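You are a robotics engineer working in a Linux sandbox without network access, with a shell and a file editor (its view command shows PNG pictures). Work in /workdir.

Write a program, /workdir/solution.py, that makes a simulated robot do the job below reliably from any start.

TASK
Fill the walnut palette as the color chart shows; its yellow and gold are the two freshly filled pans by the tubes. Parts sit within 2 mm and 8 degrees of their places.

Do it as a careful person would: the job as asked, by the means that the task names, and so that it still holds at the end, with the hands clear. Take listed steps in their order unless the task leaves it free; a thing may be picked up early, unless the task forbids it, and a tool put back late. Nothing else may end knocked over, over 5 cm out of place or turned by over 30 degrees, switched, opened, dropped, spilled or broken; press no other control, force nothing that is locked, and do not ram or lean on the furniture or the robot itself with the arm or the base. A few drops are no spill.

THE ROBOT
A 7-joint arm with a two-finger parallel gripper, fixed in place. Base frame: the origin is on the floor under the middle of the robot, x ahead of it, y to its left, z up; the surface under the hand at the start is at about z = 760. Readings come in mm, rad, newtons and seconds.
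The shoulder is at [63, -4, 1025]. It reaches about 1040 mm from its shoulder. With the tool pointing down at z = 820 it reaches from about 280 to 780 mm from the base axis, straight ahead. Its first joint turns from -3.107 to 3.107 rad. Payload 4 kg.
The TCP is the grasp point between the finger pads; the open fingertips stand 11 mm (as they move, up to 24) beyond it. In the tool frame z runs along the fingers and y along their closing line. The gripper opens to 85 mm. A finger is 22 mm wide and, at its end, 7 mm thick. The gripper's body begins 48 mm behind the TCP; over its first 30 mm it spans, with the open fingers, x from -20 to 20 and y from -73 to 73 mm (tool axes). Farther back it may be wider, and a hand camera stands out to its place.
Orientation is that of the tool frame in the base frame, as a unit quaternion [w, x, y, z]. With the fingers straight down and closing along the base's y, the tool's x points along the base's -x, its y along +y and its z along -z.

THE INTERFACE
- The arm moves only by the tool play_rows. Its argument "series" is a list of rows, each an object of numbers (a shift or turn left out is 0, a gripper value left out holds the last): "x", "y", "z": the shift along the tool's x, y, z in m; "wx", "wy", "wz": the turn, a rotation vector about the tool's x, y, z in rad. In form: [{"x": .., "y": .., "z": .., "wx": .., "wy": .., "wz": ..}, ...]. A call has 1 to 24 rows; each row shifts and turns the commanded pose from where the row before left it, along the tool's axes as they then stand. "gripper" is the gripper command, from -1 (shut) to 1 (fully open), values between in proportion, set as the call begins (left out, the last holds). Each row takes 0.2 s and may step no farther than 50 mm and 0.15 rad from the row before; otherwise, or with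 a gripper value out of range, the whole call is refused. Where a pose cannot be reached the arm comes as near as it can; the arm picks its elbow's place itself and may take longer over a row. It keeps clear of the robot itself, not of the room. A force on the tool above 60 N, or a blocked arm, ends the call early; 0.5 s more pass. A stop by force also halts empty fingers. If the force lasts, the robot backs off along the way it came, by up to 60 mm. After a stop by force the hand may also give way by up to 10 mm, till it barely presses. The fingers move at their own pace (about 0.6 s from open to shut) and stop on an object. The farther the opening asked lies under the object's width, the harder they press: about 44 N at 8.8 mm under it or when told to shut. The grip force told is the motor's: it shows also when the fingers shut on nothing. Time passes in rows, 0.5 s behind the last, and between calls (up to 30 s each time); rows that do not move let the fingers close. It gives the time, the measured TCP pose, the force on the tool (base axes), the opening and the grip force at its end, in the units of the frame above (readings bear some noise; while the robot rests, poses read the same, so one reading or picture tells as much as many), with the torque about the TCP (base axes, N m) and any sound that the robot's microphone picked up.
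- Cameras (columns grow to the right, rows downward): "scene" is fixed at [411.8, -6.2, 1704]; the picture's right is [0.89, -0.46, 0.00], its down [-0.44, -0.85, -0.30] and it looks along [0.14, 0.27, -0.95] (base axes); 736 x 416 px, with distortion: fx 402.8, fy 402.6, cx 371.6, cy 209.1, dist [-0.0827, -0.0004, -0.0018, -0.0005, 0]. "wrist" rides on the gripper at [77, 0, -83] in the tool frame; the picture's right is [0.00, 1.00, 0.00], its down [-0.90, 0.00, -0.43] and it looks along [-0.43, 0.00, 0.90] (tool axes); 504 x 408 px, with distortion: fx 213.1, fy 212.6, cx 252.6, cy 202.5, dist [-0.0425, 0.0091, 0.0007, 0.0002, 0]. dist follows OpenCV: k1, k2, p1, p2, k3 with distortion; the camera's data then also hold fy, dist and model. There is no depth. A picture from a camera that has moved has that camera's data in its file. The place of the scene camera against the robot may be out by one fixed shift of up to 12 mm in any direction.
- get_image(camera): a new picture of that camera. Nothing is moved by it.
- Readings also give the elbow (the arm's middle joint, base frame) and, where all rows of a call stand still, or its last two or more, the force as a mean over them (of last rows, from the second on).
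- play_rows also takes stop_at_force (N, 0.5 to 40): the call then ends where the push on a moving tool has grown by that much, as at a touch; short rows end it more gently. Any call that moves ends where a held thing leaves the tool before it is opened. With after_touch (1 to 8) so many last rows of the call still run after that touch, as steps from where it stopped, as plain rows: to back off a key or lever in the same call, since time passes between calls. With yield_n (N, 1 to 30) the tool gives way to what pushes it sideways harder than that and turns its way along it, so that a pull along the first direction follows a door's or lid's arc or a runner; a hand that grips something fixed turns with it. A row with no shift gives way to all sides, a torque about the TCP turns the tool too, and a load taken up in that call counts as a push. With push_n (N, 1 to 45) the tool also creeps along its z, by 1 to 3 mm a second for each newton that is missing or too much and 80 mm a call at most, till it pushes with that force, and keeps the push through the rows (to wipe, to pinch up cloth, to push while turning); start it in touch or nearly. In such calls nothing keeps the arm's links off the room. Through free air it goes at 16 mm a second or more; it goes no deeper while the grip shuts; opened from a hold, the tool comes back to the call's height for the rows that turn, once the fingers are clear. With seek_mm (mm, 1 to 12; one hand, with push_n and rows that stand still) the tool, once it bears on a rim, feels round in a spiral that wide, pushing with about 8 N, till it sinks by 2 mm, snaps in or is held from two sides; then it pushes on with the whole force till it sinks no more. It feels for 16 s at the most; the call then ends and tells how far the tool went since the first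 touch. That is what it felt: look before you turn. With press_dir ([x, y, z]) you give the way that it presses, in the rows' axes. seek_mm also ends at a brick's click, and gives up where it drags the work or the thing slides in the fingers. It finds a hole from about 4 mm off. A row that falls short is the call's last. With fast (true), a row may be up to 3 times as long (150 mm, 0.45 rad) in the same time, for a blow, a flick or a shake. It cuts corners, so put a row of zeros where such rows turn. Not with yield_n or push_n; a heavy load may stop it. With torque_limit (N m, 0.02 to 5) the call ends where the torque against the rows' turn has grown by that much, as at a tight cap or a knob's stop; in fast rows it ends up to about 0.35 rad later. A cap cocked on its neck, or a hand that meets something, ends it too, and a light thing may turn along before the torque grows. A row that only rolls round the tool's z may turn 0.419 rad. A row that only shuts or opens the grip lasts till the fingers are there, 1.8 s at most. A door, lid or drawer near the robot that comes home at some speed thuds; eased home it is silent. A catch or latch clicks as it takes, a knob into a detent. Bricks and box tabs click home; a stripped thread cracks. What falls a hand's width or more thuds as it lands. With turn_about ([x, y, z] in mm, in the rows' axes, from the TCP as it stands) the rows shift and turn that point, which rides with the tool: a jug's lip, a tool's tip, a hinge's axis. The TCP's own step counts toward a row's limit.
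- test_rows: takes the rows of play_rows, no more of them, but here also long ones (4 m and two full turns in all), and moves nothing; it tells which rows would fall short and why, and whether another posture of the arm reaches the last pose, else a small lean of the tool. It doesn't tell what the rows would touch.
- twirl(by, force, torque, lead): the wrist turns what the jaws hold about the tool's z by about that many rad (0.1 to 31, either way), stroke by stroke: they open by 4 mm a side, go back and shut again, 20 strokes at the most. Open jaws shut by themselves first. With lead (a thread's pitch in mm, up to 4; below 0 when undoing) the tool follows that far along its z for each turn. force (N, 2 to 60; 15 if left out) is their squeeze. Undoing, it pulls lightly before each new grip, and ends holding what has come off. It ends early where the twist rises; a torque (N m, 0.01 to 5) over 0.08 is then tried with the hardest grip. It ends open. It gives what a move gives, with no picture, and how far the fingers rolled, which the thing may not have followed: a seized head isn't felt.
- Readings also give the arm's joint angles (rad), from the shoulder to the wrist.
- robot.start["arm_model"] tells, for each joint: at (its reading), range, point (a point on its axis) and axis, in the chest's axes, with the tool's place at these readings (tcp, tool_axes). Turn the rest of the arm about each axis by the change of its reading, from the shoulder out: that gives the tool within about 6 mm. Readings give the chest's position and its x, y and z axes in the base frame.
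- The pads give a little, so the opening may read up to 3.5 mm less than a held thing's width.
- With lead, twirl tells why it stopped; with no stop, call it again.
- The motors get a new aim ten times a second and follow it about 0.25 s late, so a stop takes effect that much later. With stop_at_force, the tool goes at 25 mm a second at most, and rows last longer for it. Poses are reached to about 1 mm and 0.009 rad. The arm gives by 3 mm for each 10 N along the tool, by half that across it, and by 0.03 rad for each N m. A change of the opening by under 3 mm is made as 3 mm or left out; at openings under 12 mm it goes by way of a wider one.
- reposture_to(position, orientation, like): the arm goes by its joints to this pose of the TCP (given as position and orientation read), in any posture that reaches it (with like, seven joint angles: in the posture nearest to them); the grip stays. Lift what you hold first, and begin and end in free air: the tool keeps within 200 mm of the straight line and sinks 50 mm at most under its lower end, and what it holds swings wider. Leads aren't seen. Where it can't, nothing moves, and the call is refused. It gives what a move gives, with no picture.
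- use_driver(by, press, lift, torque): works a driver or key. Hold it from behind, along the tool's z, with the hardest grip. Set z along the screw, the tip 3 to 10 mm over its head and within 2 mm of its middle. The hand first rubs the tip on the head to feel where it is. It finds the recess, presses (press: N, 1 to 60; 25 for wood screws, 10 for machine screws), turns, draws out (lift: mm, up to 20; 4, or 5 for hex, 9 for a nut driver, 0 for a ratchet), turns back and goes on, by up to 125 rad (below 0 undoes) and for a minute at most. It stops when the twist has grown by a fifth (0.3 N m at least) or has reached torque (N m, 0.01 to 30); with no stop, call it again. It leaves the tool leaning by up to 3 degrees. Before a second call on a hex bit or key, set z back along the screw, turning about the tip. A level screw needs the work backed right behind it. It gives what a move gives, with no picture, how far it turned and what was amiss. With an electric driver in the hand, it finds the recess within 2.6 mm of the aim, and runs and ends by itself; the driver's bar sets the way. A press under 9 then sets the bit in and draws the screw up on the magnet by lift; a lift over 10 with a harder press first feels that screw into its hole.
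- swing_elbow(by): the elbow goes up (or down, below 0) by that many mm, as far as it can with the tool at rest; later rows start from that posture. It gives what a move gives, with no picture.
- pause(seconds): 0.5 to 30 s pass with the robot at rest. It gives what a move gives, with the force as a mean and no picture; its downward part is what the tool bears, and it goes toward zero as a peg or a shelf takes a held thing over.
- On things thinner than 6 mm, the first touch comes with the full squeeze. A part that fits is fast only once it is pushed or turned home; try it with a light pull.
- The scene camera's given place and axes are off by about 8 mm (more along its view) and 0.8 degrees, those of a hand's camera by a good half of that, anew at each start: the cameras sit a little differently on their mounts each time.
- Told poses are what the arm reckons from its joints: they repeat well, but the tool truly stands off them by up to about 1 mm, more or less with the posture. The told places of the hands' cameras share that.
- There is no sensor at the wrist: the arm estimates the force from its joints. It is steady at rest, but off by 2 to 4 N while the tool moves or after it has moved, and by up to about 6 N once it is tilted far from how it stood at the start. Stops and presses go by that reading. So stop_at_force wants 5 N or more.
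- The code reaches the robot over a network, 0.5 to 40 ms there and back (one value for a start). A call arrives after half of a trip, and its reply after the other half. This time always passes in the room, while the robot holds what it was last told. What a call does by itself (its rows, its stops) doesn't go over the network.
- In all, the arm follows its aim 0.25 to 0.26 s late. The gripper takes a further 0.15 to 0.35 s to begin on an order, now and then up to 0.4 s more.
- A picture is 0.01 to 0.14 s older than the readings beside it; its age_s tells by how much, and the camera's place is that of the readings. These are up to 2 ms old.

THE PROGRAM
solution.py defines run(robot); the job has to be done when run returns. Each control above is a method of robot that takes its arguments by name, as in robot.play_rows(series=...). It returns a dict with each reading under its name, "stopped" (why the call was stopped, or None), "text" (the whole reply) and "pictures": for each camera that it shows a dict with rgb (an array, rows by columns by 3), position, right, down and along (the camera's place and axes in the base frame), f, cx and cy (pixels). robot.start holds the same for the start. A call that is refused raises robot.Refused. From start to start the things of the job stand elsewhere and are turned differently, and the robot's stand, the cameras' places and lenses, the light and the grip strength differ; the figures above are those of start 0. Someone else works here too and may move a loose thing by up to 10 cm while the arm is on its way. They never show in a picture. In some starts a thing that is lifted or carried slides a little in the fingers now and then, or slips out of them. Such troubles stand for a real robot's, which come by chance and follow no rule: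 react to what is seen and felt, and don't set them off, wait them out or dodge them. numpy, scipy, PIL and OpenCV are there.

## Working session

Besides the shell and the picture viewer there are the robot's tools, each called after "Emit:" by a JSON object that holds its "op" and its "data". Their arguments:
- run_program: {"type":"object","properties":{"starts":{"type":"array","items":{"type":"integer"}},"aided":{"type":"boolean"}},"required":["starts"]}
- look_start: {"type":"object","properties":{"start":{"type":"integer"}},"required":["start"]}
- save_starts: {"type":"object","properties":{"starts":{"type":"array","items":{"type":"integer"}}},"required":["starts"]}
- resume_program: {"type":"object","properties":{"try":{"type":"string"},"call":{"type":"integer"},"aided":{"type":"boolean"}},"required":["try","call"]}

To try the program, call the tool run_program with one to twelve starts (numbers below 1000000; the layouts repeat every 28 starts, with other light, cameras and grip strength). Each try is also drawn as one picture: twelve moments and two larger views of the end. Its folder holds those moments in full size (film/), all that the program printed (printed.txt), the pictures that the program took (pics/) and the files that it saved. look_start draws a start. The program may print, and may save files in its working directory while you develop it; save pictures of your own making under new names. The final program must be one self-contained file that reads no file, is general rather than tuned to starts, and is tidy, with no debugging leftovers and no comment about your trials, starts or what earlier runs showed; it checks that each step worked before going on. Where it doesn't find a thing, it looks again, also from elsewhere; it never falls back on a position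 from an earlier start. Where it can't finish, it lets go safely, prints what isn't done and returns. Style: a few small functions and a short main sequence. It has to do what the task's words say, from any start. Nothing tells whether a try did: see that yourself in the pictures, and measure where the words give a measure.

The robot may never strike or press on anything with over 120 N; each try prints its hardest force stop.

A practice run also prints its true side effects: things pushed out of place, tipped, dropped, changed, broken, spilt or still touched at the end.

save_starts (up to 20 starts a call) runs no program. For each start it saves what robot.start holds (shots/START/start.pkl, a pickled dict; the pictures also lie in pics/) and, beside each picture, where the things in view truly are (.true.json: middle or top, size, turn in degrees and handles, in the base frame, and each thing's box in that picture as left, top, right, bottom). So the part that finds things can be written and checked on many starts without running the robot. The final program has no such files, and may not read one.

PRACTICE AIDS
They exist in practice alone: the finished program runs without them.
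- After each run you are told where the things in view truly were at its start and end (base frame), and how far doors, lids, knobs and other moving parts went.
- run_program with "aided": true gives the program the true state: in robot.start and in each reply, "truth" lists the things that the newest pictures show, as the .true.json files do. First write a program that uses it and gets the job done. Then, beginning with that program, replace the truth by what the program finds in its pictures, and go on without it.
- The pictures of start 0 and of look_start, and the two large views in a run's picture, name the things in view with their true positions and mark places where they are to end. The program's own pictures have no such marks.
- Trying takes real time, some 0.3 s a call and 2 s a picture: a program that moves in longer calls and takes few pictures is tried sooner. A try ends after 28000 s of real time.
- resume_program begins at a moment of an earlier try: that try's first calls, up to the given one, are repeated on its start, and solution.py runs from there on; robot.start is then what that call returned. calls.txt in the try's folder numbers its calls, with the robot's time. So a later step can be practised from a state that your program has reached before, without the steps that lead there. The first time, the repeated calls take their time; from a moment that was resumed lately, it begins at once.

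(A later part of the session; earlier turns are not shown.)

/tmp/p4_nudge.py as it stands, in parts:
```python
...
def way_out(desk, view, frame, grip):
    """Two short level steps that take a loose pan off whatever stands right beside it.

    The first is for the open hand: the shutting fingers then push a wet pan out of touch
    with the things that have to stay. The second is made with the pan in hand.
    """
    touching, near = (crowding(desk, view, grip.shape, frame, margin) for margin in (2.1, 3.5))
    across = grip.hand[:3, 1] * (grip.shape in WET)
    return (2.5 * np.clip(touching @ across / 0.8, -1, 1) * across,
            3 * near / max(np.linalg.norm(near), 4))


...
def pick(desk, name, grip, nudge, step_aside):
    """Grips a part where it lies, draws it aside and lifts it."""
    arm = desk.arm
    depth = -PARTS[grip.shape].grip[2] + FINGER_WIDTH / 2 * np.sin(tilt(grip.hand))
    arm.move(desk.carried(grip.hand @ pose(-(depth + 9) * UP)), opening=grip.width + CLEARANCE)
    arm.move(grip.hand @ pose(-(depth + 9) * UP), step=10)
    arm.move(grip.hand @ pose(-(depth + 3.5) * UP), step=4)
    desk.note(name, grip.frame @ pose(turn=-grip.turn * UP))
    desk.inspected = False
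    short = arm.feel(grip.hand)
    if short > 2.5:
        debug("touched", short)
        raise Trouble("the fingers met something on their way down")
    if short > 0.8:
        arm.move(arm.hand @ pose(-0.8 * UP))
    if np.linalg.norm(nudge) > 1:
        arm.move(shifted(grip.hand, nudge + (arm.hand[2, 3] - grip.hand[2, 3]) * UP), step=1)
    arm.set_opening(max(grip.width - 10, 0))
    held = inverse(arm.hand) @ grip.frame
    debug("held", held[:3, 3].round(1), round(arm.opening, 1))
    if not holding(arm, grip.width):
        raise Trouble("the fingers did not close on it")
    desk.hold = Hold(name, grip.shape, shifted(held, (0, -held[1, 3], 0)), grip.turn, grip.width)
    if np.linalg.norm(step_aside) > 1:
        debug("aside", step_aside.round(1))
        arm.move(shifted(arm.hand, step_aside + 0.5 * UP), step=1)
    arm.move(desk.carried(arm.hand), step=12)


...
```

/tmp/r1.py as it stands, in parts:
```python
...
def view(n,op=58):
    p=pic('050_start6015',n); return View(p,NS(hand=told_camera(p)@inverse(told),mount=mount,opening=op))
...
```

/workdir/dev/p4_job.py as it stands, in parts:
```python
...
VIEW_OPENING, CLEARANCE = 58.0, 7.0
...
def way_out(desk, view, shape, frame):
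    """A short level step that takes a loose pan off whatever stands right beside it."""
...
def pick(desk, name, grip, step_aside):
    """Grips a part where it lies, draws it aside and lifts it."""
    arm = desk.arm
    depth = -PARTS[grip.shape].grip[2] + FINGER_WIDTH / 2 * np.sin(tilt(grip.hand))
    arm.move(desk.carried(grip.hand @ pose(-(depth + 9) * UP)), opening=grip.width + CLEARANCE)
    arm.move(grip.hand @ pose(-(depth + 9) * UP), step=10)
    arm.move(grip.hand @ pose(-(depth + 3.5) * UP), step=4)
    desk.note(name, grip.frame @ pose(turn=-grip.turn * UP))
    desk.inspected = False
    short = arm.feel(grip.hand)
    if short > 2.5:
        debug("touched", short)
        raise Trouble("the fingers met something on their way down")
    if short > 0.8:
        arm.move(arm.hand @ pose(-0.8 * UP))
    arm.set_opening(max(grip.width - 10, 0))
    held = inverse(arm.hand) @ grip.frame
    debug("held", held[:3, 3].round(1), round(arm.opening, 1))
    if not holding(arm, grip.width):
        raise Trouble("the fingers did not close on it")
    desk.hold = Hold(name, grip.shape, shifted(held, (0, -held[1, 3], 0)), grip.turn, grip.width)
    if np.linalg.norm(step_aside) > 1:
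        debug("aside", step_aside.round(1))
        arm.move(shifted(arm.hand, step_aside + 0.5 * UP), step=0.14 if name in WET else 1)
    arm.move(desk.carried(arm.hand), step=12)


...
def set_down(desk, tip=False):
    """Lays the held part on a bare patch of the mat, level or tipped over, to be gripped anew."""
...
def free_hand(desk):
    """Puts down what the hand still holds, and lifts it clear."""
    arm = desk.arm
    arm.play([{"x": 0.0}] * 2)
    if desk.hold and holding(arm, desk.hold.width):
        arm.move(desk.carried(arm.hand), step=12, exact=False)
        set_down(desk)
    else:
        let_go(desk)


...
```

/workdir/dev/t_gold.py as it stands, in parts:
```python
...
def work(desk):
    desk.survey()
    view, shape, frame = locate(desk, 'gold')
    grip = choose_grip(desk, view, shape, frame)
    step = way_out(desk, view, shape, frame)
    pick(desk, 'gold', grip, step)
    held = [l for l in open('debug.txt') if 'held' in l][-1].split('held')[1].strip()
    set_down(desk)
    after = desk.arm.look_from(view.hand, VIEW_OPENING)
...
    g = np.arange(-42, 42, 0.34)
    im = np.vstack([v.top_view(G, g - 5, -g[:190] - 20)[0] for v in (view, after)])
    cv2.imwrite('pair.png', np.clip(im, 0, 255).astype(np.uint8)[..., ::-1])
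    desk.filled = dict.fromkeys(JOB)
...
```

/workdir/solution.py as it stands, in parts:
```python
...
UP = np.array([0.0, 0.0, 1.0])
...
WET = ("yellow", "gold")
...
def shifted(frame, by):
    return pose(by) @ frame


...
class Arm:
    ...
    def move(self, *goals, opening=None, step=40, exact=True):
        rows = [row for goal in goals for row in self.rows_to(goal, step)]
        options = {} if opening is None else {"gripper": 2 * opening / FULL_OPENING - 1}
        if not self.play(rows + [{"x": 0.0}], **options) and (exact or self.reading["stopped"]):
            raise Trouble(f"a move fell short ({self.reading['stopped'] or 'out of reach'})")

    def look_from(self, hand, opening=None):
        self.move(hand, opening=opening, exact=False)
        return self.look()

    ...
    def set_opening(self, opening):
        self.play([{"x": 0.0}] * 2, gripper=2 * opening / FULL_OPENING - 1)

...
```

Emit:
{"op": "run_program", "data": {"starts": [7002,7006,7012,7014,7015,7018,7023,7027]}}

```text
start 7002: the program ran to its end; ended at 110 s after 61 calls; force stops 0; side effects: none; picture: runs/064_start7002/film.png
truly, at the start (base frame, mm): arylide yellow deep half pan middle [486.0, 370.0, 765.0], turned 159.0 degrees; quinacridone gold half pan middle [592.0, 324.0, 765.0], turned 57.0 degrees; scarlet half pan middle [686.0, 107.0, 768.0], turned -58.0 degrees; rose half pan middle [364.0, 284.0, 771.0], turned 145.0 degrees; violet half pan middle [733.0, 6.0, 771.0], turned 170.0 degrees; cobalt half pan middle [528.0, -42.0, 771.0], turned 145.0 degrees; olive half pan middle [366.0, 366.0, 771.0], turned 54.0 degrees; slate half pan middle [306.0, 182.0, 771.0], turned -172.0 degrees; lemon whole pan middle [692.0, -50.0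, 771.0], turned 90.0 degrees; orange whole pan middle [398.0, 335.0, 771.0], turned 42.0 degrees; crimson whole pan middle [611.0, 31.0, 771.0], turned 48.0 degrees; prussian whole pan middle [310.0, 357.0, 770.0], turned 32.0 degrees; turquoise whole pan middle [564.0, -71.0, 771.0], turned 107.0 degrees; emerald whole pan middle [306.0, 243.0, 771.0], turned 51.0 degrees; chestnut whole pan middle [430.0, 303.0, 771.0], turned 36.0 degrees; black whole pan middle [643.0, 0.0, 771.0], turned 54.0 degrees
truly, at the end (base frame, mm): arylide yellow deep half pan middle [486.0, 370.0, 765.0], turned 159.0 degrees; scarlet half pan middle [686.0, 108.0, 768.0], turned -58.0 degrees; rose half pan middle [364.0, 284.0, 771.0], turned 145.0 degrees; violet half pan middle [733.0, 6.0, 771.0], turned 170.0 degrees; cobalt half pan middle [528.0, -42.0, 771.0], turned 145.0 degrees; olive half pan middle [366.0, 366.0, 771.0], turned 54.0 degrees; slate half pan middle [306.0, 182.0, 771.0], turned -172.0 degrees; lemon whole pan middle [692.0, -50.0, 771.0], turned 90.0 degrees; orange whole pan middle [398.0, 335.0, 771.0], turned 42.0 degrees; crimson whole pan middle [611.0, 31.0, 771.0], turned 48.0 degrees; prussian whole pan middle [310.0, 357.0, 770.0], turned 32.0 degrees; turquoise whole pan middle [564.0, -71.0, 771.0], turned 107.0 degrees; emerald whole pan middle [306.0, 243.0, 771.0], turned 51.0 degrees; chestnut whole pan middle [430.0, 303.0, 771.0], turned 36.0 degrees; black whole pan middle [643.0, 0.0, 771.0], turned 54.0 degrees; buff half pan middle [396.0, 255.0, 771.0], turned 144.0 degrees
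4.7 [ 6.9 -0.3 -3.8] 16.0 ['18deg 3mm', '0deg 1mm']
The palette is filled.

start 7006: the program ran to its end; ended at 111 s after 61 calls; force stops 0; side effects: none; picture: runs/064_start7006/film.png
truly, at the start (base frame, mm): arylide yellow deep half pan middle [596.0, 66.0, 765.0], turned -36.0 degrees; quinacridone gold half pan middle [598.0, 10.0, 765.0], turned 12.0 degrees; scarlet half pan middle [462.0, -222.0, 771.0], turned -170.0 degrees; rose half pan middle [429.0, 164.0, 771.0], turned 80.0 degrees; violet half pan middle [468.0, -300.0, 771.0], turned -2.0 degrees; cobalt half pan middle [338.0, -210.0, 771.0], turned -2.0 degrees; olive half pan middle [483.0, 236.0, 769.0], turned 143.0 degrees; slate half pan middle [338.0, 110.0, 771.0], turned 2.0 degrees; lemon whole pan middle [379.0, -307.0, 771.0], turned -138.0 degrees; orange whole pan middle [511.0, 174.0, 769.0], turned 24.0 degrees; crimson whole pan middle [404.0, -210.0, 771.0], turned 3.0 degrees; prussian whole pan middle [436.0, 239.0, 769.0], turned 38.0 degrees; turquoise whole pan middle [345.0, -244.0, 771.0], turned 18.0 degrees; emerald whole pan middle [300.0, 159.0, 771.0], turned 96.0 degrees; chestnut whole pan middle [468.0, 110.0, 771.0], turned -9.0 degrees; black whole pan middle [404.0, -255.0, 771.0], turned 9.0 degrees
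truly, at the end (base frame, mm): arylide yellow deep half pan middle [596.0, 66.0, 765.0], turned -36.0 degrees; quinacridone gold half pan middle [389.0, 169.0, 771.0], turned 1.0 degrees; rose half pan middle [429.0, 164.0, 771.0], turned 80.0 degrees; olive half pan middle [483.0, 236.0, 769.0], turned 144.0 degrees; slate half pan middle [338.0, 110.0, 771.0], turned 2.0 degrees; orange whole pan middle [511.0, 174.0, 769.0], turned 24.0 degrees; prussian whole pan middle [436.0, 239.0, 769.0], turned 38.0 degrees; emerald whole pan middle [300.0, 159.0, 771.0], turned 96.0 degrees; chestnut whole pan middle [468.0, 110.0, 771.0], turned -9.0 degrees; buff half pan middle [419.0, 127.0, 771.0], turned 97.0 degrees; pocket brush middle [323.0, -25.0, 777.0], turned 0.0 degrees; quinacridone burnt orange half pan middle [615.0, 20.0, 765.0], turned 14.0 degrees; quinacridone red half pan middle [617.0, -1.0, 765.0], turned -96.0 degrees; arylide yellow deep tube middle [674.0, 63.0, 768.0], turned -105.0 degrees; quinacridone burnt orange tube middle [667.0, 22.0, 768.0], turned -98.0 degrees; naphthol red half pan middle [608.0, -20.0, 765.0], turned -92.0 degrees
4.7 [ 7.4 -0.6 -4.6] 16.4 ['69deg 5mm', '3deg 1mm']
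The palette is filled.

start 7012: the program ran to its end; ended at 113 s after 61 calls; force stops 0; side effects: none; picture: runs/064_start7012/film.png
truly, at the start (base frame, mm): arylide yellow deep half pan middle [564.0, 417.0, 765.0], turned -128.0 degrees; quinacridone gold half pan middle [628.0, 430.0, 765.0], turned 57.0 degrees; scarlet half pan middle [692.0, 182.0, 771.0], turned 46.0 degrees; rose half pan middle [388.0, 395.0, 771.0], turned 42.0 degrees; violet half pan middle [755.0, 119.0, 771.0], turned 43.0 degrees; cobalt half pan middle [584.0, 35.0, 770.0], turned -174.0 degrees; olive half pan middle [402.0, 496.0, 771.0], turned 3.0 degrees; slate half pan middle [349.0, 303.0, 771.0], turned -21.0 degrees; lemon whole pan middle [736.0, 64.0, 771.0], turned -74.0 degrees; orange whole pan middle [433.0, 441.0, 771.0], turned 42.0 degrees; crimson whole pan middle [646.0, 137.0, 771.0], turned 48.0 degrees; prussian whole pan middle [322.0, 429.0, 771.0], turned -6.0 degrees; turquoise whole pan middle [631.0, 59.0, 771.0], turned 37.0 degrees; emerald whole pan middle [342.0, 349.0, 771.0], turned 51.0 degrees; chestnut whole pan middle [465.0, 409.0, 771.0], turned 36.0 degrees; black whole pan middle [678.0, 105.0, 771.0], turned 54.0 degrees
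truly, at the end (base frame, mm): arylide yellow deep half pan middle [564.0, 417.0, 765.0], turned -128.0 degrees; quinacridone gold half pan middle [409.0, 347.0, 771.0], turned 45.0 degrees; scarlet half pan middle [692.0, 182.0, 771.0], turned 46.0 degrees; rose half pan middle [388.0, 395.0, 771.0], turned 42.0 degrees; violet half pan middle [755.0, 119.0, 771.0], turned 43.0 degrees; cobalt half pan middle [584.0, 35.0, 770.0], turned -174.0 degrees; olive half pan middle [402.0, 496.0, 771.0], turned 3.0 degrees; slate half pan middle [349.0, 303.0, 771.0], turned -21.0 degrees; lemon whole pan middle [736.0, 64.0, 771.0], turned -75.0 degrees; orange whole pan middle [433.0, 441.0, 771.0], turned 42.0 degrees; crimson whole pan middle [646.0, 137.0, 771.0], turned 48.0 degrees; turquoise whole pan middle [631.0, 59.0, 771.0], turned 37.0 degrees; emerald whole pan middle [342.0, 349.0, 771.0], turned 51.0 degrees; chestnut whole pan middle [465.0, 409.0, 771.0], turned 36.0 degrees; black whole pan middle [678.0, 105.0, 771.0], turned 54.0 degrees; buff half pan middle [429.0, 380.0, 771.0], turned 175.0 degrees
4.7 [ 7.1 -0.3 -4.2] 15.9 ['0deg 0mm', '3deg 1mm']
The palette is filled.

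start 7014: the program ran to its end; ended at 113 s after 61 calls; force stops 0; side effects: none; picture: runs/064_start7014/film.png
truly, at the start (base frame, mm): arylide yellow deep half pan middle [415.0, 596.0, 765.0], turned 27.0 degrees; quinacridone gold half pan middle [522.0, 536.0, 765.0], turned 57.0 degrees; scarlet half pan middle [585.0, 288.0, 771.0], turned 46.0 degrees; rose half pan middle [282.0, 501.0, 771.0], turned 42.0 degrees; violet half pan middle [669.0, 260.0, 768.0], turned 141.0 degrees; cobalt half pan middle [494.0, 197.0, 771.0], turned 43.0 degrees; olive half pan middle [296.0, 578.0, 771.0], turned 54.0 degrees; slate half pan middle [254.0, 422.0, 771.0], turned -42.0 degrees; lemon whole pan middle [628.0, 190.0, 771.0], turned -16.0 degrees; orange whole pan middle [372.0, 564.0, 769.0], turned -93.0 degrees; crimson whole pan middle [540.0, 243.0, 771.0], turned 48.0 degrees; prussian whole pan middle [198.0, 536.0, 769.0], turned -151.0 degrees; turquoise whole pan middle [486.0, 141.0, 771.0], turned -84.0 degrees; emerald whole pan middle [206.0, 461.0, 771.0], turned -4.0 degrees; chestnut whole pan middle [382.0, 516.0, 771.0], turned -130.0 degrees; black whole pan middle [572.0, 211.0, 771.0], turned 54.0 degrees
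truly, at the end (base frame, mm): arylide yellow deep half pan middle [415.0, 596.0, 765.0], turned 27.0 degrees; quinacridone gold half pan middle [328.0, 519.0, 771.0], turned 45.0 degrees; scarlet half pan middle [585.0, 289.0, 771.0], turned 46.0 degrees; rose half pan middle [282.0, 501.0, 771.0], turned 42.0 degrees; violet half pan middle [669.0, 261.0, 768.0], turned 142.0 degrees; cobalt half pan middle [494.0, 197.0, 771.0], turned 43.0 degrees; olive half pan middle [296.0, 578.0, 771.0], turned 54.0 degrees; slate half pan middle [254.0, 422.0, 771.0], turned -42.0 degrees; lemon whole pan middle [628.0, 190.0, 771.0], turned -16.0 degrees; orange whole pan middle [372.0, 564.0, 769.0], turned -93.0 degrees; crimson whole pan middle [540.0, 243.0, 771.0], turned 48.0 degrees; prussian whole pan middle [198.0, 535.0, 768.0], turned -149.0 degrees; turquoise whole pan middle [486.0, 141.0, 771.0], turned -84.0 degrees; emerald whole pan middle [206.0, 461.0, 771.0], turned -4.0 degrees; chestnut whole pan middle [382.0, 516.0, 771.0], turned -130.0 degrees; black whole pan middle [572.0, 211.0, 771.0], turned 54.0 degrees
4.7 [ 6.7 -0.1 -4.7] 16.0 ['-33deg 7mm', '3deg 3mm']
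The palette is filled.

start 7015: the program ran to its end; ended at 111 s after 61 calls; force stops 0; side effects: none; picture: runs/064_start7015/film.png
truly, at the start (base frame, mm): arylide yellow deep half pan middle [564.0, -39.0, 765.0], turned -144.0 degrees; quinacridone gold half pan middle [598.0, -90.0, 765.0], turned 12.0 degrees; scarlet half pan middle [468.0, -310.0, 771.0], turned 1.0 degrees; rose half pan middle [404.0, 55.0, 771.0], turned -3.0 degrees; violet half pan middle [455.0, -434.0, 769.0], turned -85.0 degrees; cobalt half pan middle [349.0, -275.0, 771.0], turned -170.0 degrees; olive half pan middle [497.0, 118.0, 771.0], turned -108.0 degrees; slate half pan middle [338.0, 10.0, 771.0], turned 2.0 degrees; lemon whole pan middle [368.0, -437.0, 769.0], turned 22.0 degrees; orange whole pan middle [468.0, 55.0, 771.0], turned -3.0 degrees; crimson whole pan middle [384.0, -316.0, 771.0], turned -23.0 degrees; prussian whole pan middle [406.0, 125.0, 771.0], turned 66.0 degrees; turquoise whole pan middle [302.0, -398.0, 771.0], turned -56.0 degrees; emerald whole pan middle [308.0, 74.0, 771.0], turned -4.0 degrees; chestnut whole pan middle [506.0, 11.0, 770.0], turned 161.0 degrees; black whole pan middle [404.0, -355.0, 771.0], turned 9.0 degrees
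truly, at the end (base frame, mm): arylide yellow deep half pan middle [564.0, -39.0, 765.0], turned -144.0 degrees; quinacridone gold half pan middle [454.0, 12.0, 771.0], turned 0.0 degrees; scarlet half pan middle [468.0, -310.0, 771.0], turned 1.0 degrees; rose half pan middle [404.0, 55.0, 771.0], turned -3.0 degrees; violet half pan middle [455.0, -434.0, 769.0], turned -85.0 degrees; cobalt half pan middle [349.0, -275.0, 771.0], turned -170.0 degrees; olive half pan middle [497.0, 118.0, 771.0], turned -108.0 degrees; slate half pan middle [338.0, 10.0, 771.0], turned 2.0 degrees; lemon whole pan middle [368.0, -437.0, 769.0], turned 22.0 degrees; orange whole pan middle [468.0, 55.0, 771.0], turned -3.0 degrees; crimson whole pan middle [384.0, -316.0, 771.0], turned -23.0 degrees; prussian whole pan middle [406.0, 125.0, 771.0], turned 66.0 degrees; turquoise whole pan middle [302.0, -398.0, 771.0], turned -56.0 degrees; emerald whole pan middle [308.0, 74.0, 771.0], turned -4.0 degrees; chestnut whole pan middle [506.0, 11.0, 770.0], turned 161.0 degrees; black whole pan middle [404.0, -355.0, 771.0], turned 9.0 degrees
4.7 [ 7.3  0.  -3.8] 15.9 ['0deg 1mm', '3deg 2mm']
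The palette is filled.

start 7018: the program ran to its end; ended at 112 s after 60 calls; force stops 0; side effects: none; picture: runs/064_start7018/film.png
truly, at the start (base frame, mm): arylide yellow deep half pan middle [552.0, -59.0, 765.0], turned 128.0 degrees; quinacridone gold half pan middle [598.0, -140.0, 765.0], turned 12.0 degrees; scarlet half pan middle [495.0, -369.0, 771.0], turned 128.0 degrees; rose half pan middle [384.0, -5.0, 771.0], turned -50.0 degrees; violet half pan middle [470.0, -465.0, 771.0], turned 98.0 degrees; cobalt half pan middle [281.0, -378.0, 768.0], turned -70.0 degrees; olive half pan middle [495.0, 53.0, 771.0], turned -80.0 degrees; slate half pan middle [285.0, -28.0, 769.0], turned -179.0 degrees; lemon whole pan middle [376.0, -447.0, 771.0], turned -108.0 degrees; orange whole pan middle [468.0, 5.0, 771.0], turned -3.0 degrees; crimson whole pan middle [419.0, -364.0, 771.0], turned -101.0 degrees; prussian whole pan middle [442.0, 90.0, 769.0], turned -31.0 degrees; turquoise whole pan middle [338.0, -405.0, 771.0], turned -8.0 degrees; emerald whole pan middle [338.0, 5.0, 771.0], turned 6.0 degrees; chestnut whole pan middle [468.0, -40.0, 771.0], turned -9.0 degrees; black whole pan middle [404.0, -405.0, 771.0], turned 9.0 degrees
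truly, at the end (base frame, mm): arylide yellow deep half pan middle [552.0, -59.0, 765.0], turned 128.0 degrees; quinacridone gold half pan middle [426.0, 23.0, 771.0], turned 0.0 degrees; scarlet half pan middle [495.0, -369.0, 771.0], turned 128.0 degrees; rose half pan middle [384.0, -5.0, 771.0], turned -50.0 degrees; violet half pan middle [470.0, -465.0, 771.0], turned 98.0 degrees; cobalt half pan middle [281.0, -378.0, 768.0], turned -70.0 degrees; olive half pan middle [495.0, 53.0, 771.0], turned -80.0 degrees; slate half pan middle [285.0, -28.0, 769.0], turned -180.0 degrees; lemon whole pan middle [376.0, -447.0, 771.0], turned -108.0 degrees; orange whole pan middle [468.0, 5.0, 771.0], turned -3.0 degrees; crimson whole pan middle [419.0, -364.0, 771.0], turned -101.0 degrees; prussian whole pan middle [442.0, 90.0, 769.0], turned -31.0 degrees; turquoise whole pan middle [338.0, -405.0, 771.0], turned -8.0 degrees; emerald whole pan middle [338.0, 5.0, 771.0], turned 6.0 degrees; chestnut whole pan middle [468.0, -40.0, 771.0], turned -9.0 degrees; black whole pan middle [404.0, -405.0, 771.0], turned 9.0 degrees
4.7 [ 6.4  0.2 -3.7] 16.0 ['0deg 1mm', '0deg 0mm']
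The palette is filled.

start 7023: the program ran to its end; ended at 115 s after 62 calls; force stops 0; side effects: none; picture: runs/064_start7023/film.png
truly, at the start (base frame, mm): arylide yellow deep half pan middle [518.0, 342.0, 765.0], turned -8.0 degrees; quinacridone gold half pan middle [522.0, 394.0, 765.0], turned 57.0 degrees; scarlet half pan middle [609.0, 161.0, 771.0], turned 0.0 degrees; rose half pan middle [282.0, 360.0, 771.0], turned 42.0 degrees; violet half pan middle [649.0, 83.0, 771.0], turned 43.0 degrees; cobalt half pan middle [471.0, 78.0, 771.0], turned -123.0 degrees; olive half pan middle [316.0, 468.0, 770.0], turned -72.0 degrees; slate half pan middle [233.0, 234.0, 768.0], turned -76.0 degrees; lemon whole pan middle [614.0, 21.0, 771.0], turned 81.0 degrees; orange whole pan middle [310.0, 402.0, 771.0], turned 151.0 degrees; crimson whole pan middle [540.0, 102.0, 771.0], turned 48.0 degrees; prussian whole pan middle [250.0, 392.0, 771.0], turned 38.0 degrees; turquoise whole pan middle [541.0, 19.0, 771.0], turned -94.0 degrees; emerald whole pan middle [194.0, 308.0, 771.0], turned -58.0 degrees; chestnut whole pan middle [359.0, 373.0, 771.0], turned 36.0 degrees; black whole pan middle [572.0, 70.0, 771.0], turned 54.0 degrees
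truly, at the end (base frame, mm): arylide yellow deep half pan middle [518.0, 342.0, 765.0], turned -8.0 degrees; quinacridone gold half pan middle [583.0, 133.0, 771.0], turned 46.0 degrees; scarlet half pan middle [609.0, 161.0, 771.0], turned 0.0 degrees; rose half pan middle [282.0, 360.0, 771.0], turned 42.0 degrees; violet half pan middle [649.0, 83.0, 771.0], turned 43.0 degrees; cobalt half pan middle [471.0, 78.0, 771.0], turned -123.0 degrees; olive half pan middle [316.0, 468.0, 770.0], turned -72.0 degrees; slate half pan middle [233.0, 234.0, 768.0], turned -76.0 degrees; lemon whole pan middle [614.0, 21.0, 771.0], turned 81.0 degrees; orange whole pan middle [310.0, 402.0, 771.0], turned 151.0 degrees; crimson whole pan middle [540.0, 102.0, 771.0], turned 48.0 degrees; prussian whole pan middle [250.0, 392.0, 771.0], turned 38.0 degrees; turquoise whole pan middle [541.0, 19.0, 771.0], turned -94.0 degrees; emerald whole pan middle [194.0, 308.0, 771.0], turned -58.0 degrees; chestnut whole pan middle [359.0, 373.0, 771.0], turned 36.0 degrees; black whole pan middle [572.0, 70.0, 771.0], turned 54.0 degrees
4.7 [ 7.1  0.6 -4.2] 16.4 ['0deg 0mm', '0deg 0mm']
The palette is filled.

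start 7027: the program ran to its end; ended at 113 s after 61 calls; force stops 0; side effects: none; picture: runs/064_start7027/film.png
truly, at the start (base frame, mm): arylide yellow deep half pan middle [451.0, 391.0, 765.0], turned -137.0 degrees; quinacridone gold half pan middle [451.0, 465.0, 765.0], turned 57.0 degrees; scarlet half pan middle [515.0, 218.0, 771.0], turned 46.0 degrees; rose half pan middle [241.0, 453.0, 771.0], turned -95.0 degrees; violet half pan middle [578.0, 154.0, 771.0], turned 43.0 degrees; cobalt half pan middle [429.0, 148.0, 771.0], turned -11.0 degrees; olive half pan middle [225.0, 508.0, 771.0], turned 54.0 degrees; slate half pan middle [147.0, 321.0, 768.0], turned -68.0 degrees; lemon whole pan middle [554.0, 117.0, 771.0], turned -111.0 degrees; orange whole pan middle [274.0, 511.0, 769.0], turned 138.0 degrees; crimson whole pan middle [470.0, 173.0, 771.0], turned 48.0 degrees; prussian whole pan middle [196.0, 487.0, 771.0], turned 123.0 degrees; turquoise whole pan middle [429.0, 58.0, 771.0], turned 79.0 degrees; emerald whole pan middle [176.0, 405.0, 771.0], turned 56.0 degrees; chestnut whole pan middle [301.0, 450.0, 771.0], turned -142.0 degrees; black whole pan middle [501.0, 141.0, 771.0], turned 54.0 degrees
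truly, at the end (base frame, mm): arylide yellow deep half pan middle [451.0, 391.0, 765.0], turned -137.0 degrees; quinacridone gold half pan middle [208.0, 443.0, 771.0], turned 46.0 degrees; scarlet half pan middle [515.0, 218.0, 771.0], turned 46.0 degrees; rose half pan middle [241.0, 453.0, 771.0], turned -95.0 degrees; violet half pan middle [578.0, 154.0, 771.0], turned 43.0 degrees; cobalt half pan middle [429.0, 148.0, 771.0], turned -11.0 degrees; olive half pan middle [225.0, 508.0, 771.0], turned 54.0 degrees; slate half pan middle [147.0, 321.0, 768.0], turned -68.0 degrees; lemon whole pan middle [554.0, 117.0, 771.0], turned -111.0 degrees; orange whole pan middle [274.0, 511.0, 769.0], turned 138.0 degrees; crimson whole pan middle [470.0, 173.0, 771.0], turned 48.0 degrees; prussian whole pan middle [196.0, 487.0, 771.0], turned 123.0 degrees; turquoise whole pan middle [429.0, 58.0, 771.0], turned 79.0 degrees; emerald whole pan middle [176.0, 405.0, 771.0], turned 56.0 degrees; chestnut whole pan middle [301.0, 450.0, 771.0], turned -142.0 degrees; black whole pan middle [501.0, 141.0, 771.0], turned 54.0 degrees
4.7 [ 6.9 -0.3 -4.4] 16.0 ['15deg 1mm', '0deg 1mm']
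The palette is filled.
```

```bash
cd /workdir; cp /tmp/p4_nudge.py dev/p4_job.py; python3 - <<'E'
f='/workdir/dev/p4_job.py'; s=open(f).read()
s=s.replace('''    if np.linalg.norm(nudge) > 1:
        arm.move(shifted(grip.hand, nudge''','''    if np.linalg.norm(nudge) > 1:
        arm.set_opening(grip.width - 10)
        arm.set_opening(grip.width + CLEARANCE)
        arm.move(shifted(grip.hand, nudge''').replace("return (2.5 * np.clip","return (1.5 * np.clip")
open(f,'w').write(s)
f='/workdir/dev/t_gold.py'; s=open(f).read()
s=s.replace("step = way_out(desk, view, shape, frame)\n    pick(desk, 'gold', grip, step)","nudge, step = way_out(desk, view, frame, grip)\n    pick(desk, 'gold', grip, nudge, step)")
open(f,'w').write(s)
E
cd dev; cat p[0-9]_*.py dbg.py t_gold.py > ../solution.py
```

```text
(no output)
```

Emit:
{"op": "run_program", "data": {"starts": [7002,7006,7012,7014,7015,7018,7023,7027]}}

```text
start 7002: the program ran to its end; ended at 109 s after 63 calls; force stops 0; side effects: none; picture: runs/065_start7002/film.png
truly, at the start (base frame, mm): arylide yellow deep half pan middle [486.0, 370.0, 765.0], turned 159.0 degrees; quinacridone gold half pan middle [592.0, 324.0, 765.0], turned 57.0 degrees; scarlet half pan middle [686.0, 107.0, 768.0], turned -58.0 degrees; rose half pan middle [364.0, 284.0, 771.0], turned 145.0 degrees; violet half pan middle [733.0, 6.0, 771.0], turned 170.0 degrees; cobalt half pan middle [528.0, -42.0, 771.0], turned 145.0 degrees; olive half pan middle [366.0, 366.0, 771.0], turned 54.0 degrees; slate half pan middle [306.0, 182.0, 771.0], turned -172.0 degrees; lemon whole pan middle [692.0, -50.0, 771.0], turned 90.0 degrees; orange whole pan middle [398.0, 335.0, 771.0], turned 42.0 degrees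; crimson whole pan middle [611.0, 31.0, 771.0], turned 48.0 degrees; prussian whole pan middle [310.0, 357.0, 770.0], turned 32.0 degrees; turquoise whole pan middle [564.0, -71.0, 771.0], turned 107.0 degrees; emerald whole pan middle [306.0, 243.0, 771.0], turned 51.0 degrees; chestnut whole pan middle [430.0, 303.0, 771.0], turned 36.0 degrees; black whole pan middle [643.0, 0.0, 771.0], turned 54.0 degrees
truly, at the end (base frame, mm): arylide yellow deep half pan middle [486.0, 370.0, 765.0], turned 159.0 degrees; scarlet half pan middle [686.0, 107.0, 768.0], turned -58.0 degrees; rose half pan middle [364.0, 284.0, 771.0], turned 145.0 degrees; violet half pan middle [733.0, 6.0, 771.0], turned 170.0 degrees; cobalt half pan middle [528.0, -42.0, 771.0], turned 145.0 degrees; olive half pan middle [366.0, 366.0, 771.0], turned 54.0 degrees; slate half pan middle [306.0, 182.0, 771.0], turned -172.0 degrees; lemon whole pan middle [692.0, -50.0, 771.0], turned 90.0 degrees; orange whole pan middle [398.0, 335.0, 771.0], turned 42.0 degrees; crimson whole pan middle [611.0, 31.0, 771.0], turned 48.0 degrees; prussian whole pan middle [310.0, 357.0, 770.0], turned 32.0 degrees; turquoise whole pan middle [564.0, -71.0, 771.0], turned 107.0 degrees; emerald whole pan middle [306.0, 243.0, 771.0], turned 51.0 degrees; chestnut whole pan middle [430.0, 303.0, 771.0], turned 36.0 degrees; black whole pan middle [643.0, 0.0, 771.0], turned 54.0 degrees; buff half pan middle [396.0, 255.0, 771.0], turned 144.0 degrees
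4.7 [ 7.2  2.4 -4.4] 16.4 ['30deg 2mm', '3deg 1mm']
The palette is filled.

start 7006: the program ran to its end; ended at 109 s after 63 calls; force stops 0; side effects: none; picture: runs/065_start7006/film.png
truly, at the start (base frame, mm): arylide yellow deep half pan middle [596.0, 66.0, 765.0], turned -36.0 degrees; quinacridone gold half pan middle [598.0, 10.0, 765.0], turned 12.0 degrees; scarlet half pan middle [462.0, -222.0, 771.0], turned -170.0 degrees; rose half pan middle [429.0, 164.0, 771.0], turned 80.0 degrees; violet half pan middle [468.0, -300.0, 771.0], turned -2.0 degrees; cobalt half pan middle [338.0, -210.0, 771.0], turned -2.0 degrees; olive half pan middle [483.0, 236.0, 769.0], turned 143.0 degrees; slate half pan middle [338.0, 110.0, 771.0], turned 2.0 degrees; lemon whole pan middle [379.0, -307.0, 771.0], turned -138.0 degrees; orange whole pan middle [511.0, 174.0, 769.0], turned 24.0 degrees; crimson whole pan middle [404.0, -210.0, 771.0], turned 3.0 degrees; prussian whole pan middle [436.0, 239.0, 769.0], turned 38.0 degrees; turquoise whole pan middle [345.0, -244.0, 771.0], turned 18.0 degrees; emerald whole pan middle [300.0, 159.0, 771.0], turned 96.0 degrees; chestnut whole pan middle [468.0, 110.0, 771.0], turned -9.0 degrees; black whole pan middle [404.0, -255.0, 771.0], turned 9.0 degrees
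truly, at the end (base frame, mm): arylide yellow deep half pan middle [596.0, 66.0, 765.0], turned -36.0 degrees; quinacridone gold half pan middle [392.0, 170.0, 771.0], turned 1.0 degrees; rose half pan middle [478.0, 199.0, 771.0], turned 77.0 degrees; olive half pan middle [483.0, 236.0, 769.0], turned 144.0 degrees; slate half pan middle [338.0, 110.0, 771.0], turned 2.0 degrees; orange whole pan middle [511.0, 174.0, 769.0], turned 24.0 degrees; prussian whole pan middle [436.0, 239.0, 769.0], turned 38.0 degrees; emerald whole pan middle [300.0, 159.0, 771.0], turned 96.0 degrees; chestnut whole pan middle [468.0, 110.0, 771.0], turned -9.0 degrees; buff half pan middle [419.0, 127.0, 771.0], turned 97.0 degrees; pocket brush middle [323.0, -25.0, 777.0], turned 0.0 degrees; quinacridone burnt orange half pan middle [616.0, 27.0, 765.0], turned -63.0 degrees; quinacridone red half pan middle [619.0, 0.0, 765.0], turned -103.0 degrees; arylide yellow deep tube middle [674.0, 63.0, 768.0], turned -105.0 degrees; quinacridone burnt orange tube middle [667.0, 22.0, 768.0], turned -98.0 degrees; naphthol red half pan middle [608.0, -20.0, 765.0], turned -92.0 degrees
4.7 [ 6.8  2.  -4. ] 16.4 ['-6deg 4mm', '-6deg 2mm']
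The palette is filled.

start 7012: the program ran to its end; ended at 110 s after 63 calls; force stops 0; side effects: none; picture: runs/065_start7012/film.png
truly, at the start (base frame, mm): arylide yellow deep half pan middle [564.0, 417.0, 765.0], turned -128.0 degrees; quinacridone gold half pan middle [628.0, 430.0, 765.0], turned 57.0 degrees; scarlet half pan middle [692.0, 182.0, 771.0], turned 46.0 degrees; rose half pan middle [388.0, 395.0, 771.0], turned 42.0 degrees; violet half pan middle [755.0, 119.0, 771.0], turned 43.0 degrees; cobalt half pan middle [584.0, 35.0, 770.0], turned -174.0 degrees; olive half pan middle [402.0, 496.0, 771.0], turned 3.0 degrees; slate half pan middle [349.0, 303.0, 771.0], turned -21.0 degrees; lemon whole pan middle [736.0, 64.0, 771.0], turned -74.0 degrees; orange whole pan middle [433.0, 441.0, 771.0], turned 42.0 degrees; crimson whole pan middle [646.0, 137.0, 771.0], turned 48.0 degrees; prussian whole pan middle [322.0, 429.0, 771.0], turned -6.0 degrees; turquoise whole pan middle [631.0, 59.0, 771.0], turned 37.0 degrees; emerald whole pan middle [342.0, 349.0, 771.0], turned 51.0 degrees; chestnut whole pan middle [465.0, 409.0, 771.0], turned 36.0 degrees; black whole pan middle [678.0, 105.0, 771.0], turned 54.0 degrees
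truly, at the end (base frame, mm): arylide yellow deep half pan middle [564.0, 417.0, 765.0], turned -128.0 degrees; quinacridone gold half pan middle [412.0, 349.0, 771.0], turned 44.0 degrees; scarlet half pan middle [692.0, 182.0, 771.0], turned 46.0 degrees; rose half pan middle [388.0, 395.0, 771.0], turned 42.0 degrees; violet half pan middle [755.0, 119.0, 771.0], turned 43.0 degrees; cobalt half pan middle [584.0, 35.0, 770.0], turned -174.0 degrees; olive half pan middle [402.0, 496.0, 771.0], turned 3.0 degrees; slate half pan middle [349.0, 303.0, 771.0], turned -21.0 degrees; lemon whole pan middle [736.0, 64.0, 771.0], turned -75.0 degrees; orange whole pan middle [433.0, 441.0, 771.0], turned 42.0 degrees; crimson whole pan middle [646.0, 137.0, 771.0], turned 48.0 degrees; turquoise whole pan middle [631.0, 59.0, 771.0], turned 37.0 degrees; emerald whole pan middle [342.0, 349.0, 771.0], turned 51.0 degrees; chestnut whole pan middle [465.0, 409.0, 771.0], turned 36.0 degrees; black whole pan middle [678.0, 105.0, 771.0], turned 54.0 degrees; buff half pan middle [429.0, 380.0, 771.0], turned 175.0 degrees
4.7 [ 7.4  1.6 -3.9] 16.5 ['36deg 2mm', '3deg 1mm']
The palette is filled.

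start 7014: the program ran to its end; ended at 112 s after 63 calls; force stops 0; side effects: none; picture: runs/065_start7014/film.png
truly, at the start (base frame, mm): arylide yellow deep half pan middle [415.0, 596.0, 765.0], turned 27.0 degrees; quinacridone gold half pan middle [522.0, 536.0, 765.0], turned 57.0 degrees; scarlet half pan middle [585.0, 288.0, 771.0], turned 46.0 degrees; rose half pan middle [282.0, 501.0, 771.0], turned 42.0 degrees; violet half pan middle [669.0, 260.0, 768.0], turned 141.0 degrees; cobalt half pan middle [494.0, 197.0, 771.0], turned 43.0 degrees; olive half pan middle [296.0, 578.0, 771.0], turned 54.0 degrees; slate half pan middle [254.0, 422.0, 771.0], turned -42.0 degrees; lemon whole pan middle [628.0, 190.0, 771.0], turned -16.0 degrees; orange whole pan middle [372.0, 564.0, 769.0], turned -93.0 degrees; crimson whole pan middle [540.0, 243.0, 771.0], turned 48.0 degrees; prussian whole pan middle [198.0, 536.0, 769.0], turned -151.0 degrees; turquoise whole pan middle [486.0, 141.0, 771.0], turned -84.0 degrees; emerald whole pan middle [206.0, 461.0, 771.0], turned -4.0 degrees; chestnut whole pan middle [382.0, 516.0, 771.0], turned -130.0 degrees; black whole pan middle [572.0, 211.0, 771.0], turned 54.0 degrees
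truly, at the end (base frame, mm): arylide yellow deep half pan middle [415.0, 596.0, 765.0], turned 27.0 degrees; quinacridone gold half pan middle [322.0, 512.0, 771.0], turned 45.0 degrees; scarlet half pan middle [585.0, 289.0, 771.0], turned 46.0 degrees; rose half pan middle [282.0, 501.0, 771.0], turned 42.0 degrees; violet half pan middle [669.0, 261.0, 768.0], turned 142.0 degrees; cobalt half pan middle [494.0, 197.0, 771.0], turned 43.0 degrees; olive half pan middle [296.0, 578.0, 771.0], turned 54.0 degrees; slate half pan middle [254.0, 422.0, 771.0], turned -42.0 degrees; lemon whole pan middle [628.0, 190.0, 771.0], turned -16.0 degrees; orange whole pan middle [372.0, 564.0, 769.0], turned -93.0 degrees; crimson whole pan middle [540.0, 243.0, 771.0], turned 48.0 degrees; prussian whole pan middle [198.0, 535.0, 768.0], turned -149.0 degrees; turquoise whole pan middle [486.0, 141.0, 771.0], turned -84.0 degrees; emerald whole pan middle [206.0, 461.0, 771.0], turned -4.0 degrees; chestnut whole pan middle [382.0, 516.0, 771.0], turned -130.0 degrees; black whole pan middle [572.0, 211.0, 771.0], turned 54.0 degrees
4.7 [ 7.1  1.4 -4.3] 16.0 ['63deg 8mm', '3deg 3mm']
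The palette is filled.

start 7015: the program ran to its end; ended at 90 s after 52 calls; force stops 0; side effects: none; picture: runs/065_start7015/film.png
truly, at the start (base frame, mm): arylide yellow deep half pan middle [564.0, -39.0, 765.0], turned -144.0 degrees; quinacridone gold half pan middle [598.0, -90.0, 765.0], turned 12.0 degrees; scarlet half pan middle [468.0, -310.0, 771.0], turned 1.0 degrees; rose half pan middle [404.0, 55.0, 771.0], turned -3.0 degrees; violet half pan middle [455.0, -434.0, 769.0], turned -85.0 degrees; cobalt half pan middle [349.0, -275.0, 771.0], turned -170.0 degrees; olive half pan middle [497.0, 118.0, 771.0], turned -108.0 degrees; slate half pan middle [338.0, 10.0, 771.0], turned 2.0 degrees; lemon whole pan middle [368.0, -437.0, 769.0], turned 22.0 degrees; orange whole pan middle [468.0, 55.0, 771.0], turned -3.0 degrees; crimson whole pan middle [384.0, -316.0, 771.0], turned -23.0 degrees; prussian whole pan middle [406.0, 125.0, 771.0], turned 66.0 degrees; turquoise whole pan middle [302.0, -398.0, 771.0], turned -56.0 degrees; emerald whole pan middle [308.0, 74.0, 771.0], turned -4.0 degrees; chestnut whole pan middle [506.0, 11.0, 770.0], turned 161.0 degrees; black whole pan middle [404.0, -355.0, 771.0], turned 9.0 degrees
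truly, at the end (base frame, mm): arylide yellow deep half pan middle [564.0, -39.0, 765.0], turned -144.0 degrees; quinacridone gold half pan middle [610.0, -56.0, 765.0], turned -168.0 degrees; scarlet half pan middle [468.0, -310.0, 771.0], turned 1.0 degrees; rose half pan middle [404.0, 55.0, 771.0], turned -3.0 degrees; violet half pan middle [455.0, -434.0, 769.0], turned -85.0 degrees; cobalt half pan middle [349.0, -275.0, 771.0], turned -170.0 degrees; olive half pan middle [497.0, 118.0, 771.0], turned -108.0 degrees; slate half pan middle [338.0, 10.0, 771.0], turned 2.0 degrees; lemon whole pan middle [368.0, -437.0, 769.0], turned 22.0 degrees; orange whole pan middle [468.0, 55.0, 771.0], turned -3.0 degrees; crimson whole pan middle [384.0, -316.0, 771.0], turned -23.0 degrees; prussian whole pan middle [406.0, 125.0, 771.0], turned 66.0 degrees; turquoise whole pan middle [302.0, -398.0, 771.0], turned -56.0 degrees; emerald whole pan middle [308.0, 74.0, 771.0], turned -4.0 degrees; chestnut whole pan middle [506.0, 11.0, 770.0], turned 161.0 degrees; black whole pan middle [404.0, -355.0, 771.0], turned 9.0 degrees
Stopped: the fingers did not close on it
Not done: yellow, gold, scarlet, rose, violet, cobalt, olive, slate, lemon, orange, crimson, prussian, turquoise, emerald, chestnut, black, buff, mint, brush, dish

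start 7018: the program ran to its end; ended at 113 s after 64 calls; force stops 0; side effects: none; picture: runs/065_start7018/film.png
truly, at the start (base frame, mm): arylide yellow deep half pan middle [552.0, -59.0, 765.0], turned 128.0 degrees; quinacridone gold half pan middle [598.0, -140.0, 765.0], turned 12.0 degrees; scarlet half pan middle [495.0, -369.0, 771.0], turned 128.0 degrees; rose half pan middle [384.0, -5.0, 771.0], turned -50.0 degrees; violet half pan middle [470.0, -465.0, 771.0], turned 98.0 degrees; cobalt half pan middle [281.0, -378.0, 768.0], turned -70.0 degrees; olive half pan middle [495.0, 53.0, 771.0], turned -80.0 degrees; slate half pan middle [285.0, -28.0, 769.0], turned -179.0 degrees; lemon whole pan middle [376.0, -447.0, 771.0], turned -108.0 degrees; orange whole pan middle [468.0, 5.0, 771.0], turned -3.0 degrees; crimson whole pan middle [419.0, -364.0, 771.0], turned -101.0 degrees; prussian whole pan middle [442.0, 90.0, 769.0], turned -31.0 degrees; turquoise whole pan middle [338.0, -405.0, 771.0], turned -8.0 degrees; emerald whole pan middle [338.0, 5.0, 771.0], turned 6.0 degrees; chestnut whole pan middle [468.0, -40.0, 771.0], turned -9.0 degrees; black whole pan middle [404.0, -405.0, 771.0], turned 9.0 degrees
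truly, at the end (base frame, mm): arylide yellow deep half pan middle [552.0, -59.0, 765.0], turned 128.0 degrees; quinacridone gold half pan middle [428.0, 23.0, 771.0], turned 0.0 degrees; scarlet half pan middle [495.0, -369.0, 771.0], turned 128.0 degrees; rose half pan middle [384.0, -5.0, 771.0], turned -50.0 degrees; violet half pan middle [470.0, -465.0, 771.0], turned 98.0 degrees; cobalt half pan middle [281.0, -378.0, 768.0], turned -70.0 degrees; olive half pan middle [495.0, 53.0, 771.0], turned -80.0 degrees; slate half pan middle [285.0, -28.0, 769.0], turned -180.0 degrees; lemon whole pan middle [376.0, -447.0, 771.0], turned -108.0 degrees; orange whole pan middle [468.0, 5.0, 771.0], turned -3.0 degrees; crimson whole pan middle [419.0, -364.0, 771.0], turned -101.0 degrees; prussian whole pan middle [442.0, 90.0, 769.0], turned -31.0 degrees; turquoise whole pan middle [338.0, -405.0, 771.0], turned -8.0 degrees; emerald whole pan middle [338.0, 5.0, 771.0], turned 6.0 degrees; chestnut whole pan middle [468.0, -40.0, 771.0], turned -9.0 degrees; black whole pan middle [404.0, -405.0, 771.0], turned 9.0 degrees
4.7 [ 6.1  1.7 -4.1] 16.0 ['0deg 0mm', '3deg 1mm']
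The palette is filled.

start 7023: the program ran to its end; ended at 115 s after 65 calls; force stops 0; side effects: none; picture: runs/065_start7023/film.png
truly, at the start (base frame, mm): arylide yellow deep half pan middle [518.0, 342.0, 765.0], turned -8.0 degrees; quinacridone gold half pan middle [522.0, 394.0, 765.0], turned 57.0 degrees; scarlet half pan middle [609.0, 161.0, 771.0], turned 0.0 degrees; rose half pan middle [282.0, 360.0, 771.0], turned 42.0 degrees; violet half pan middle [649.0, 83.0, 771.0], turned 43.0 degrees; cobalt half pan middle [471.0, 78.0, 771.0], turned -123.0 degrees; olive half pan middle [316.0, 468.0, 770.0], turned -72.0 degrees; slate half pan middle [233.0, 234.0, 768.0], turned -76.0 degrees; lemon whole pan middle [614.0, 21.0, 771.0], turned 81.0 degrees; orange whole pan middle [310.0, 402.0, 771.0], turned 151.0 degrees; crimson whole pan middle [540.0, 102.0, 771.0], turned 48.0 degrees; prussian whole pan middle [250.0, 392.0, 771.0], turned 38.0 degrees; turquoise whole pan middle [541.0, 19.0, 771.0], turned -94.0 degrees; emerald whole pan middle [194.0, 308.0, 771.0], turned -58.0 degrees; chestnut whole pan middle [359.0, 373.0, 771.0], turned 36.0 degrees; black whole pan middle [572.0, 70.0, 771.0], turned 54.0 degrees
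truly, at the end (base frame, mm): arylide yellow deep half pan middle [518.0, 342.0, 765.0], turned -8.0 degrees; quinacridone gold half pan middle [575.0, 141.0, 771.0], turned 44.0 degrees; scarlet half pan middle [609.0, 161.0, 771.0], turned 0.0 degrees; rose half pan middle [282.0, 360.0, 771.0], turned 42.0 degrees; violet half pan middle [649.0, 83.0, 771.0], turned 43.0 degrees; cobalt half pan middle [471.0, 78.0, 771.0], turned -123.0 degrees; olive half pan middle [316.0, 468.0, 770.0], turned -72.0 degrees; slate half pan middle [233.0, 234.0, 768.0], turned -76.0 degrees; lemon whole pan middle [614.0, 21.0, 771.0], turned 81.0 degrees; orange whole pan middle [310.0, 402.0, 771.0], turned 151.0 degrees; crimson whole pan middle [540.0, 102.0, 771.0], turned 48.0 degrees; prussian whole pan middle [250.0, 392.0, 771.0], turned 38.0 degrees; turquoise whole pan middle [541.0, 19.0, 771.0], turned -94.0 degrees; emerald whole pan middle [194.0, 308.0, 771.0], turned -58.0 degrees; chestnut whole pan middle [359.0, 373.0, 771.0], turned 36.0 degrees; black whole pan middle [572.0, 70.0, 771.0], turned 54.0 degrees
4.7 [ 7.2  1.5 -4.6] 16.4 ['0deg 0mm', '0deg 0mm']
The palette is filled.

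start 7027: the program ran to its end; ended at 111 s after 63 calls; force stops 0; side effects: none; picture: runs/065_start7027/film.png
truly, at the start (base frame, mm): arylide yellow deep half pan middle [451.0, 391.0, 765.0], turned -137.0 degrees; quinacridone gold half pan middle [451.0, 465.0, 765.0], turned 57.0 degrees; scarlet half pan middle [515.0, 218.0, 771.0], turned 46.0 degrees; rose half pan middle [241.0, 453.0, 771.0], turned -95.0 degrees; violet half pan middle [578.0, 154.0, 771.0], turned 43.0 degrees; cobalt half pan middle [429.0, 148.0, 771.0], turned -11.0 degrees; olive half pan middle [225.0, 508.0, 771.0], turned 54.0 degrees; slate half pan middle [147.0, 321.0, 768.0], turned -68.0 degrees; lemon whole pan middle [554.0, 117.0, 771.0], turned -111.0 degrees; orange whole pan middle [274.0, 511.0, 769.0], turned 138.0 degrees; crimson whole pan middle [470.0, 173.0, 771.0], turned 48.0 degrees; prussian whole pan middle [196.0, 487.0, 771.0], turned 123.0 degrees; turquoise whole pan middle [429.0, 58.0, 771.0], turned 79.0 degrees; emerald whole pan middle [176.0, 405.0, 771.0], turned 56.0 degrees; chestnut whole pan middle [301.0, 450.0, 771.0], turned -142.0 degrees; black whole pan middle [501.0, 141.0, 771.0], turned 54.0 degrees
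truly, at the end (base frame, mm): arylide yellow deep half pan middle [451.0, 391.0, 765.0], turned -137.0 degrees; quinacridone gold half pan middle [211.0, 445.0, 771.0], turned 46.0 degrees; scarlet half pan middle [515.0, 218.0, 771.0], turned 46.0 degrees; rose half pan middle [241.0, 453.0, 771.0], turned -95.0 degrees; violet half pan middle [578.0, 154.0, 771.0], turned 43.0 degrees; cobalt half pan middle [429.0, 148.0, 771.0], turned -11.0 degrees; olive half pan middle [225.0, 508.0, 771.0], turned 54.0 degrees; slate half pan middle [147.0, 321.0, 768.0], turned -68.0 degrees; lemon whole pan middle [554.0, 117.0, 771.0], turned -111.0 degrees; orange whole pan middle [274.0, 511.0, 769.0], turned 138.0 degrees; crimson whole pan middle [470.0, 173.0, 771.0], turned 48.0 degrees; prussian whole pan middle [196.0, 487.0, 771.0], turned 123.0 degrees; turquoise whole pan middle [429.0, 58.0, 771.0], turned 79.0 degrees; emerald whole pan middle [176.0, 405.0, 771.0], turned 56.0 degrees; chestnut whole pan middle [301.0, 450.0, 771.0], turned -142.0 degrees; black whole pan middle [501.0, 141.0, 771.0], turned 54.0 degrees
4.7 [ 7.3  2.3 -5.4] 16.0 ['-3deg 3mm', '-6deg 2mm']
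The palette is filled.
```

```bash
cd /workdir; cp /tmp/p4_nudge.py dev/p4_job.py; python3 - <<'E'
f='/workdir/dev/p4_job.py'; s=open(f).read()
s=s.replace("arm.move(shifted(arm.hand, step_aside + 0.5 * UP), step=1)","arm.move(shifted(arm.hand, step_aside + 0.5 * UP), step=0.14 if name in WET else 1)")
open(f,'w').write(s)
f='/workdir/dev/t_gold.py'; s=open(f).read()
s=s.replace("    set_down(desk)\n    after = desk.arm.look_from(view.hand, VIEW_OPENING)\n","    after = desk.arm.look_from(view.hand)\n    set_down(desk)\n")
open(f,'w').write(s)
E
cd dev; cat p[0-9]_*.py dbg.py t_gold.py > ../solution.py; tail -22 t_gold.py
```

```text
            rim, outer = (view.sample(view.pixels(apply(f, xy + apply(r, o.points + k * o.normals))), white) for k in (0, 1.8))
            s = (np.minimum(rim, 220) - 0.5 * outer).mean(axis=1)
            if s.max() > best[0]: best = (s.max(), a, np.linalg.norm(xy[s.argmax()]))
        out.append(f'{best[1]:d}deg {best[2]:.0f}mm')
    return out
def work(desk):
    desk.survey()
    view, shape, frame = locate(desk, 'gold')
    grip = choose_grip(desk, view, shape, frame)
    nudge, step = way_out(desk, view, frame, grip)
    pick(desk, 'gold', grip, nudge, step)
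    held = [l for l in open('debug.txt') if 'held' in l][-1].split('held')[1].strip()
    after = desk.arm.look_from(view.hand)
    set_down(desk)
    G = frame if step @ frame[:3, 1] > 0 else slid(frame, (0, 0, np.pi))
    print(round(grip.turn, 1), held, empties(after, G))
    g = np.arange(-42, 42, 0.34)
    im = np.vstack([v.top_view(G, g - 5, -g[:190] - 20)[0] for v in (view, after)])
    cv2.imwrite('pair.png', np.clip(im, 0, 255).astype(np.uint8)[..., ::-1])
    desk.filled = dict.fromkeys(JOB)
_run = run
def run(robot): _run(Tap(robot))
```

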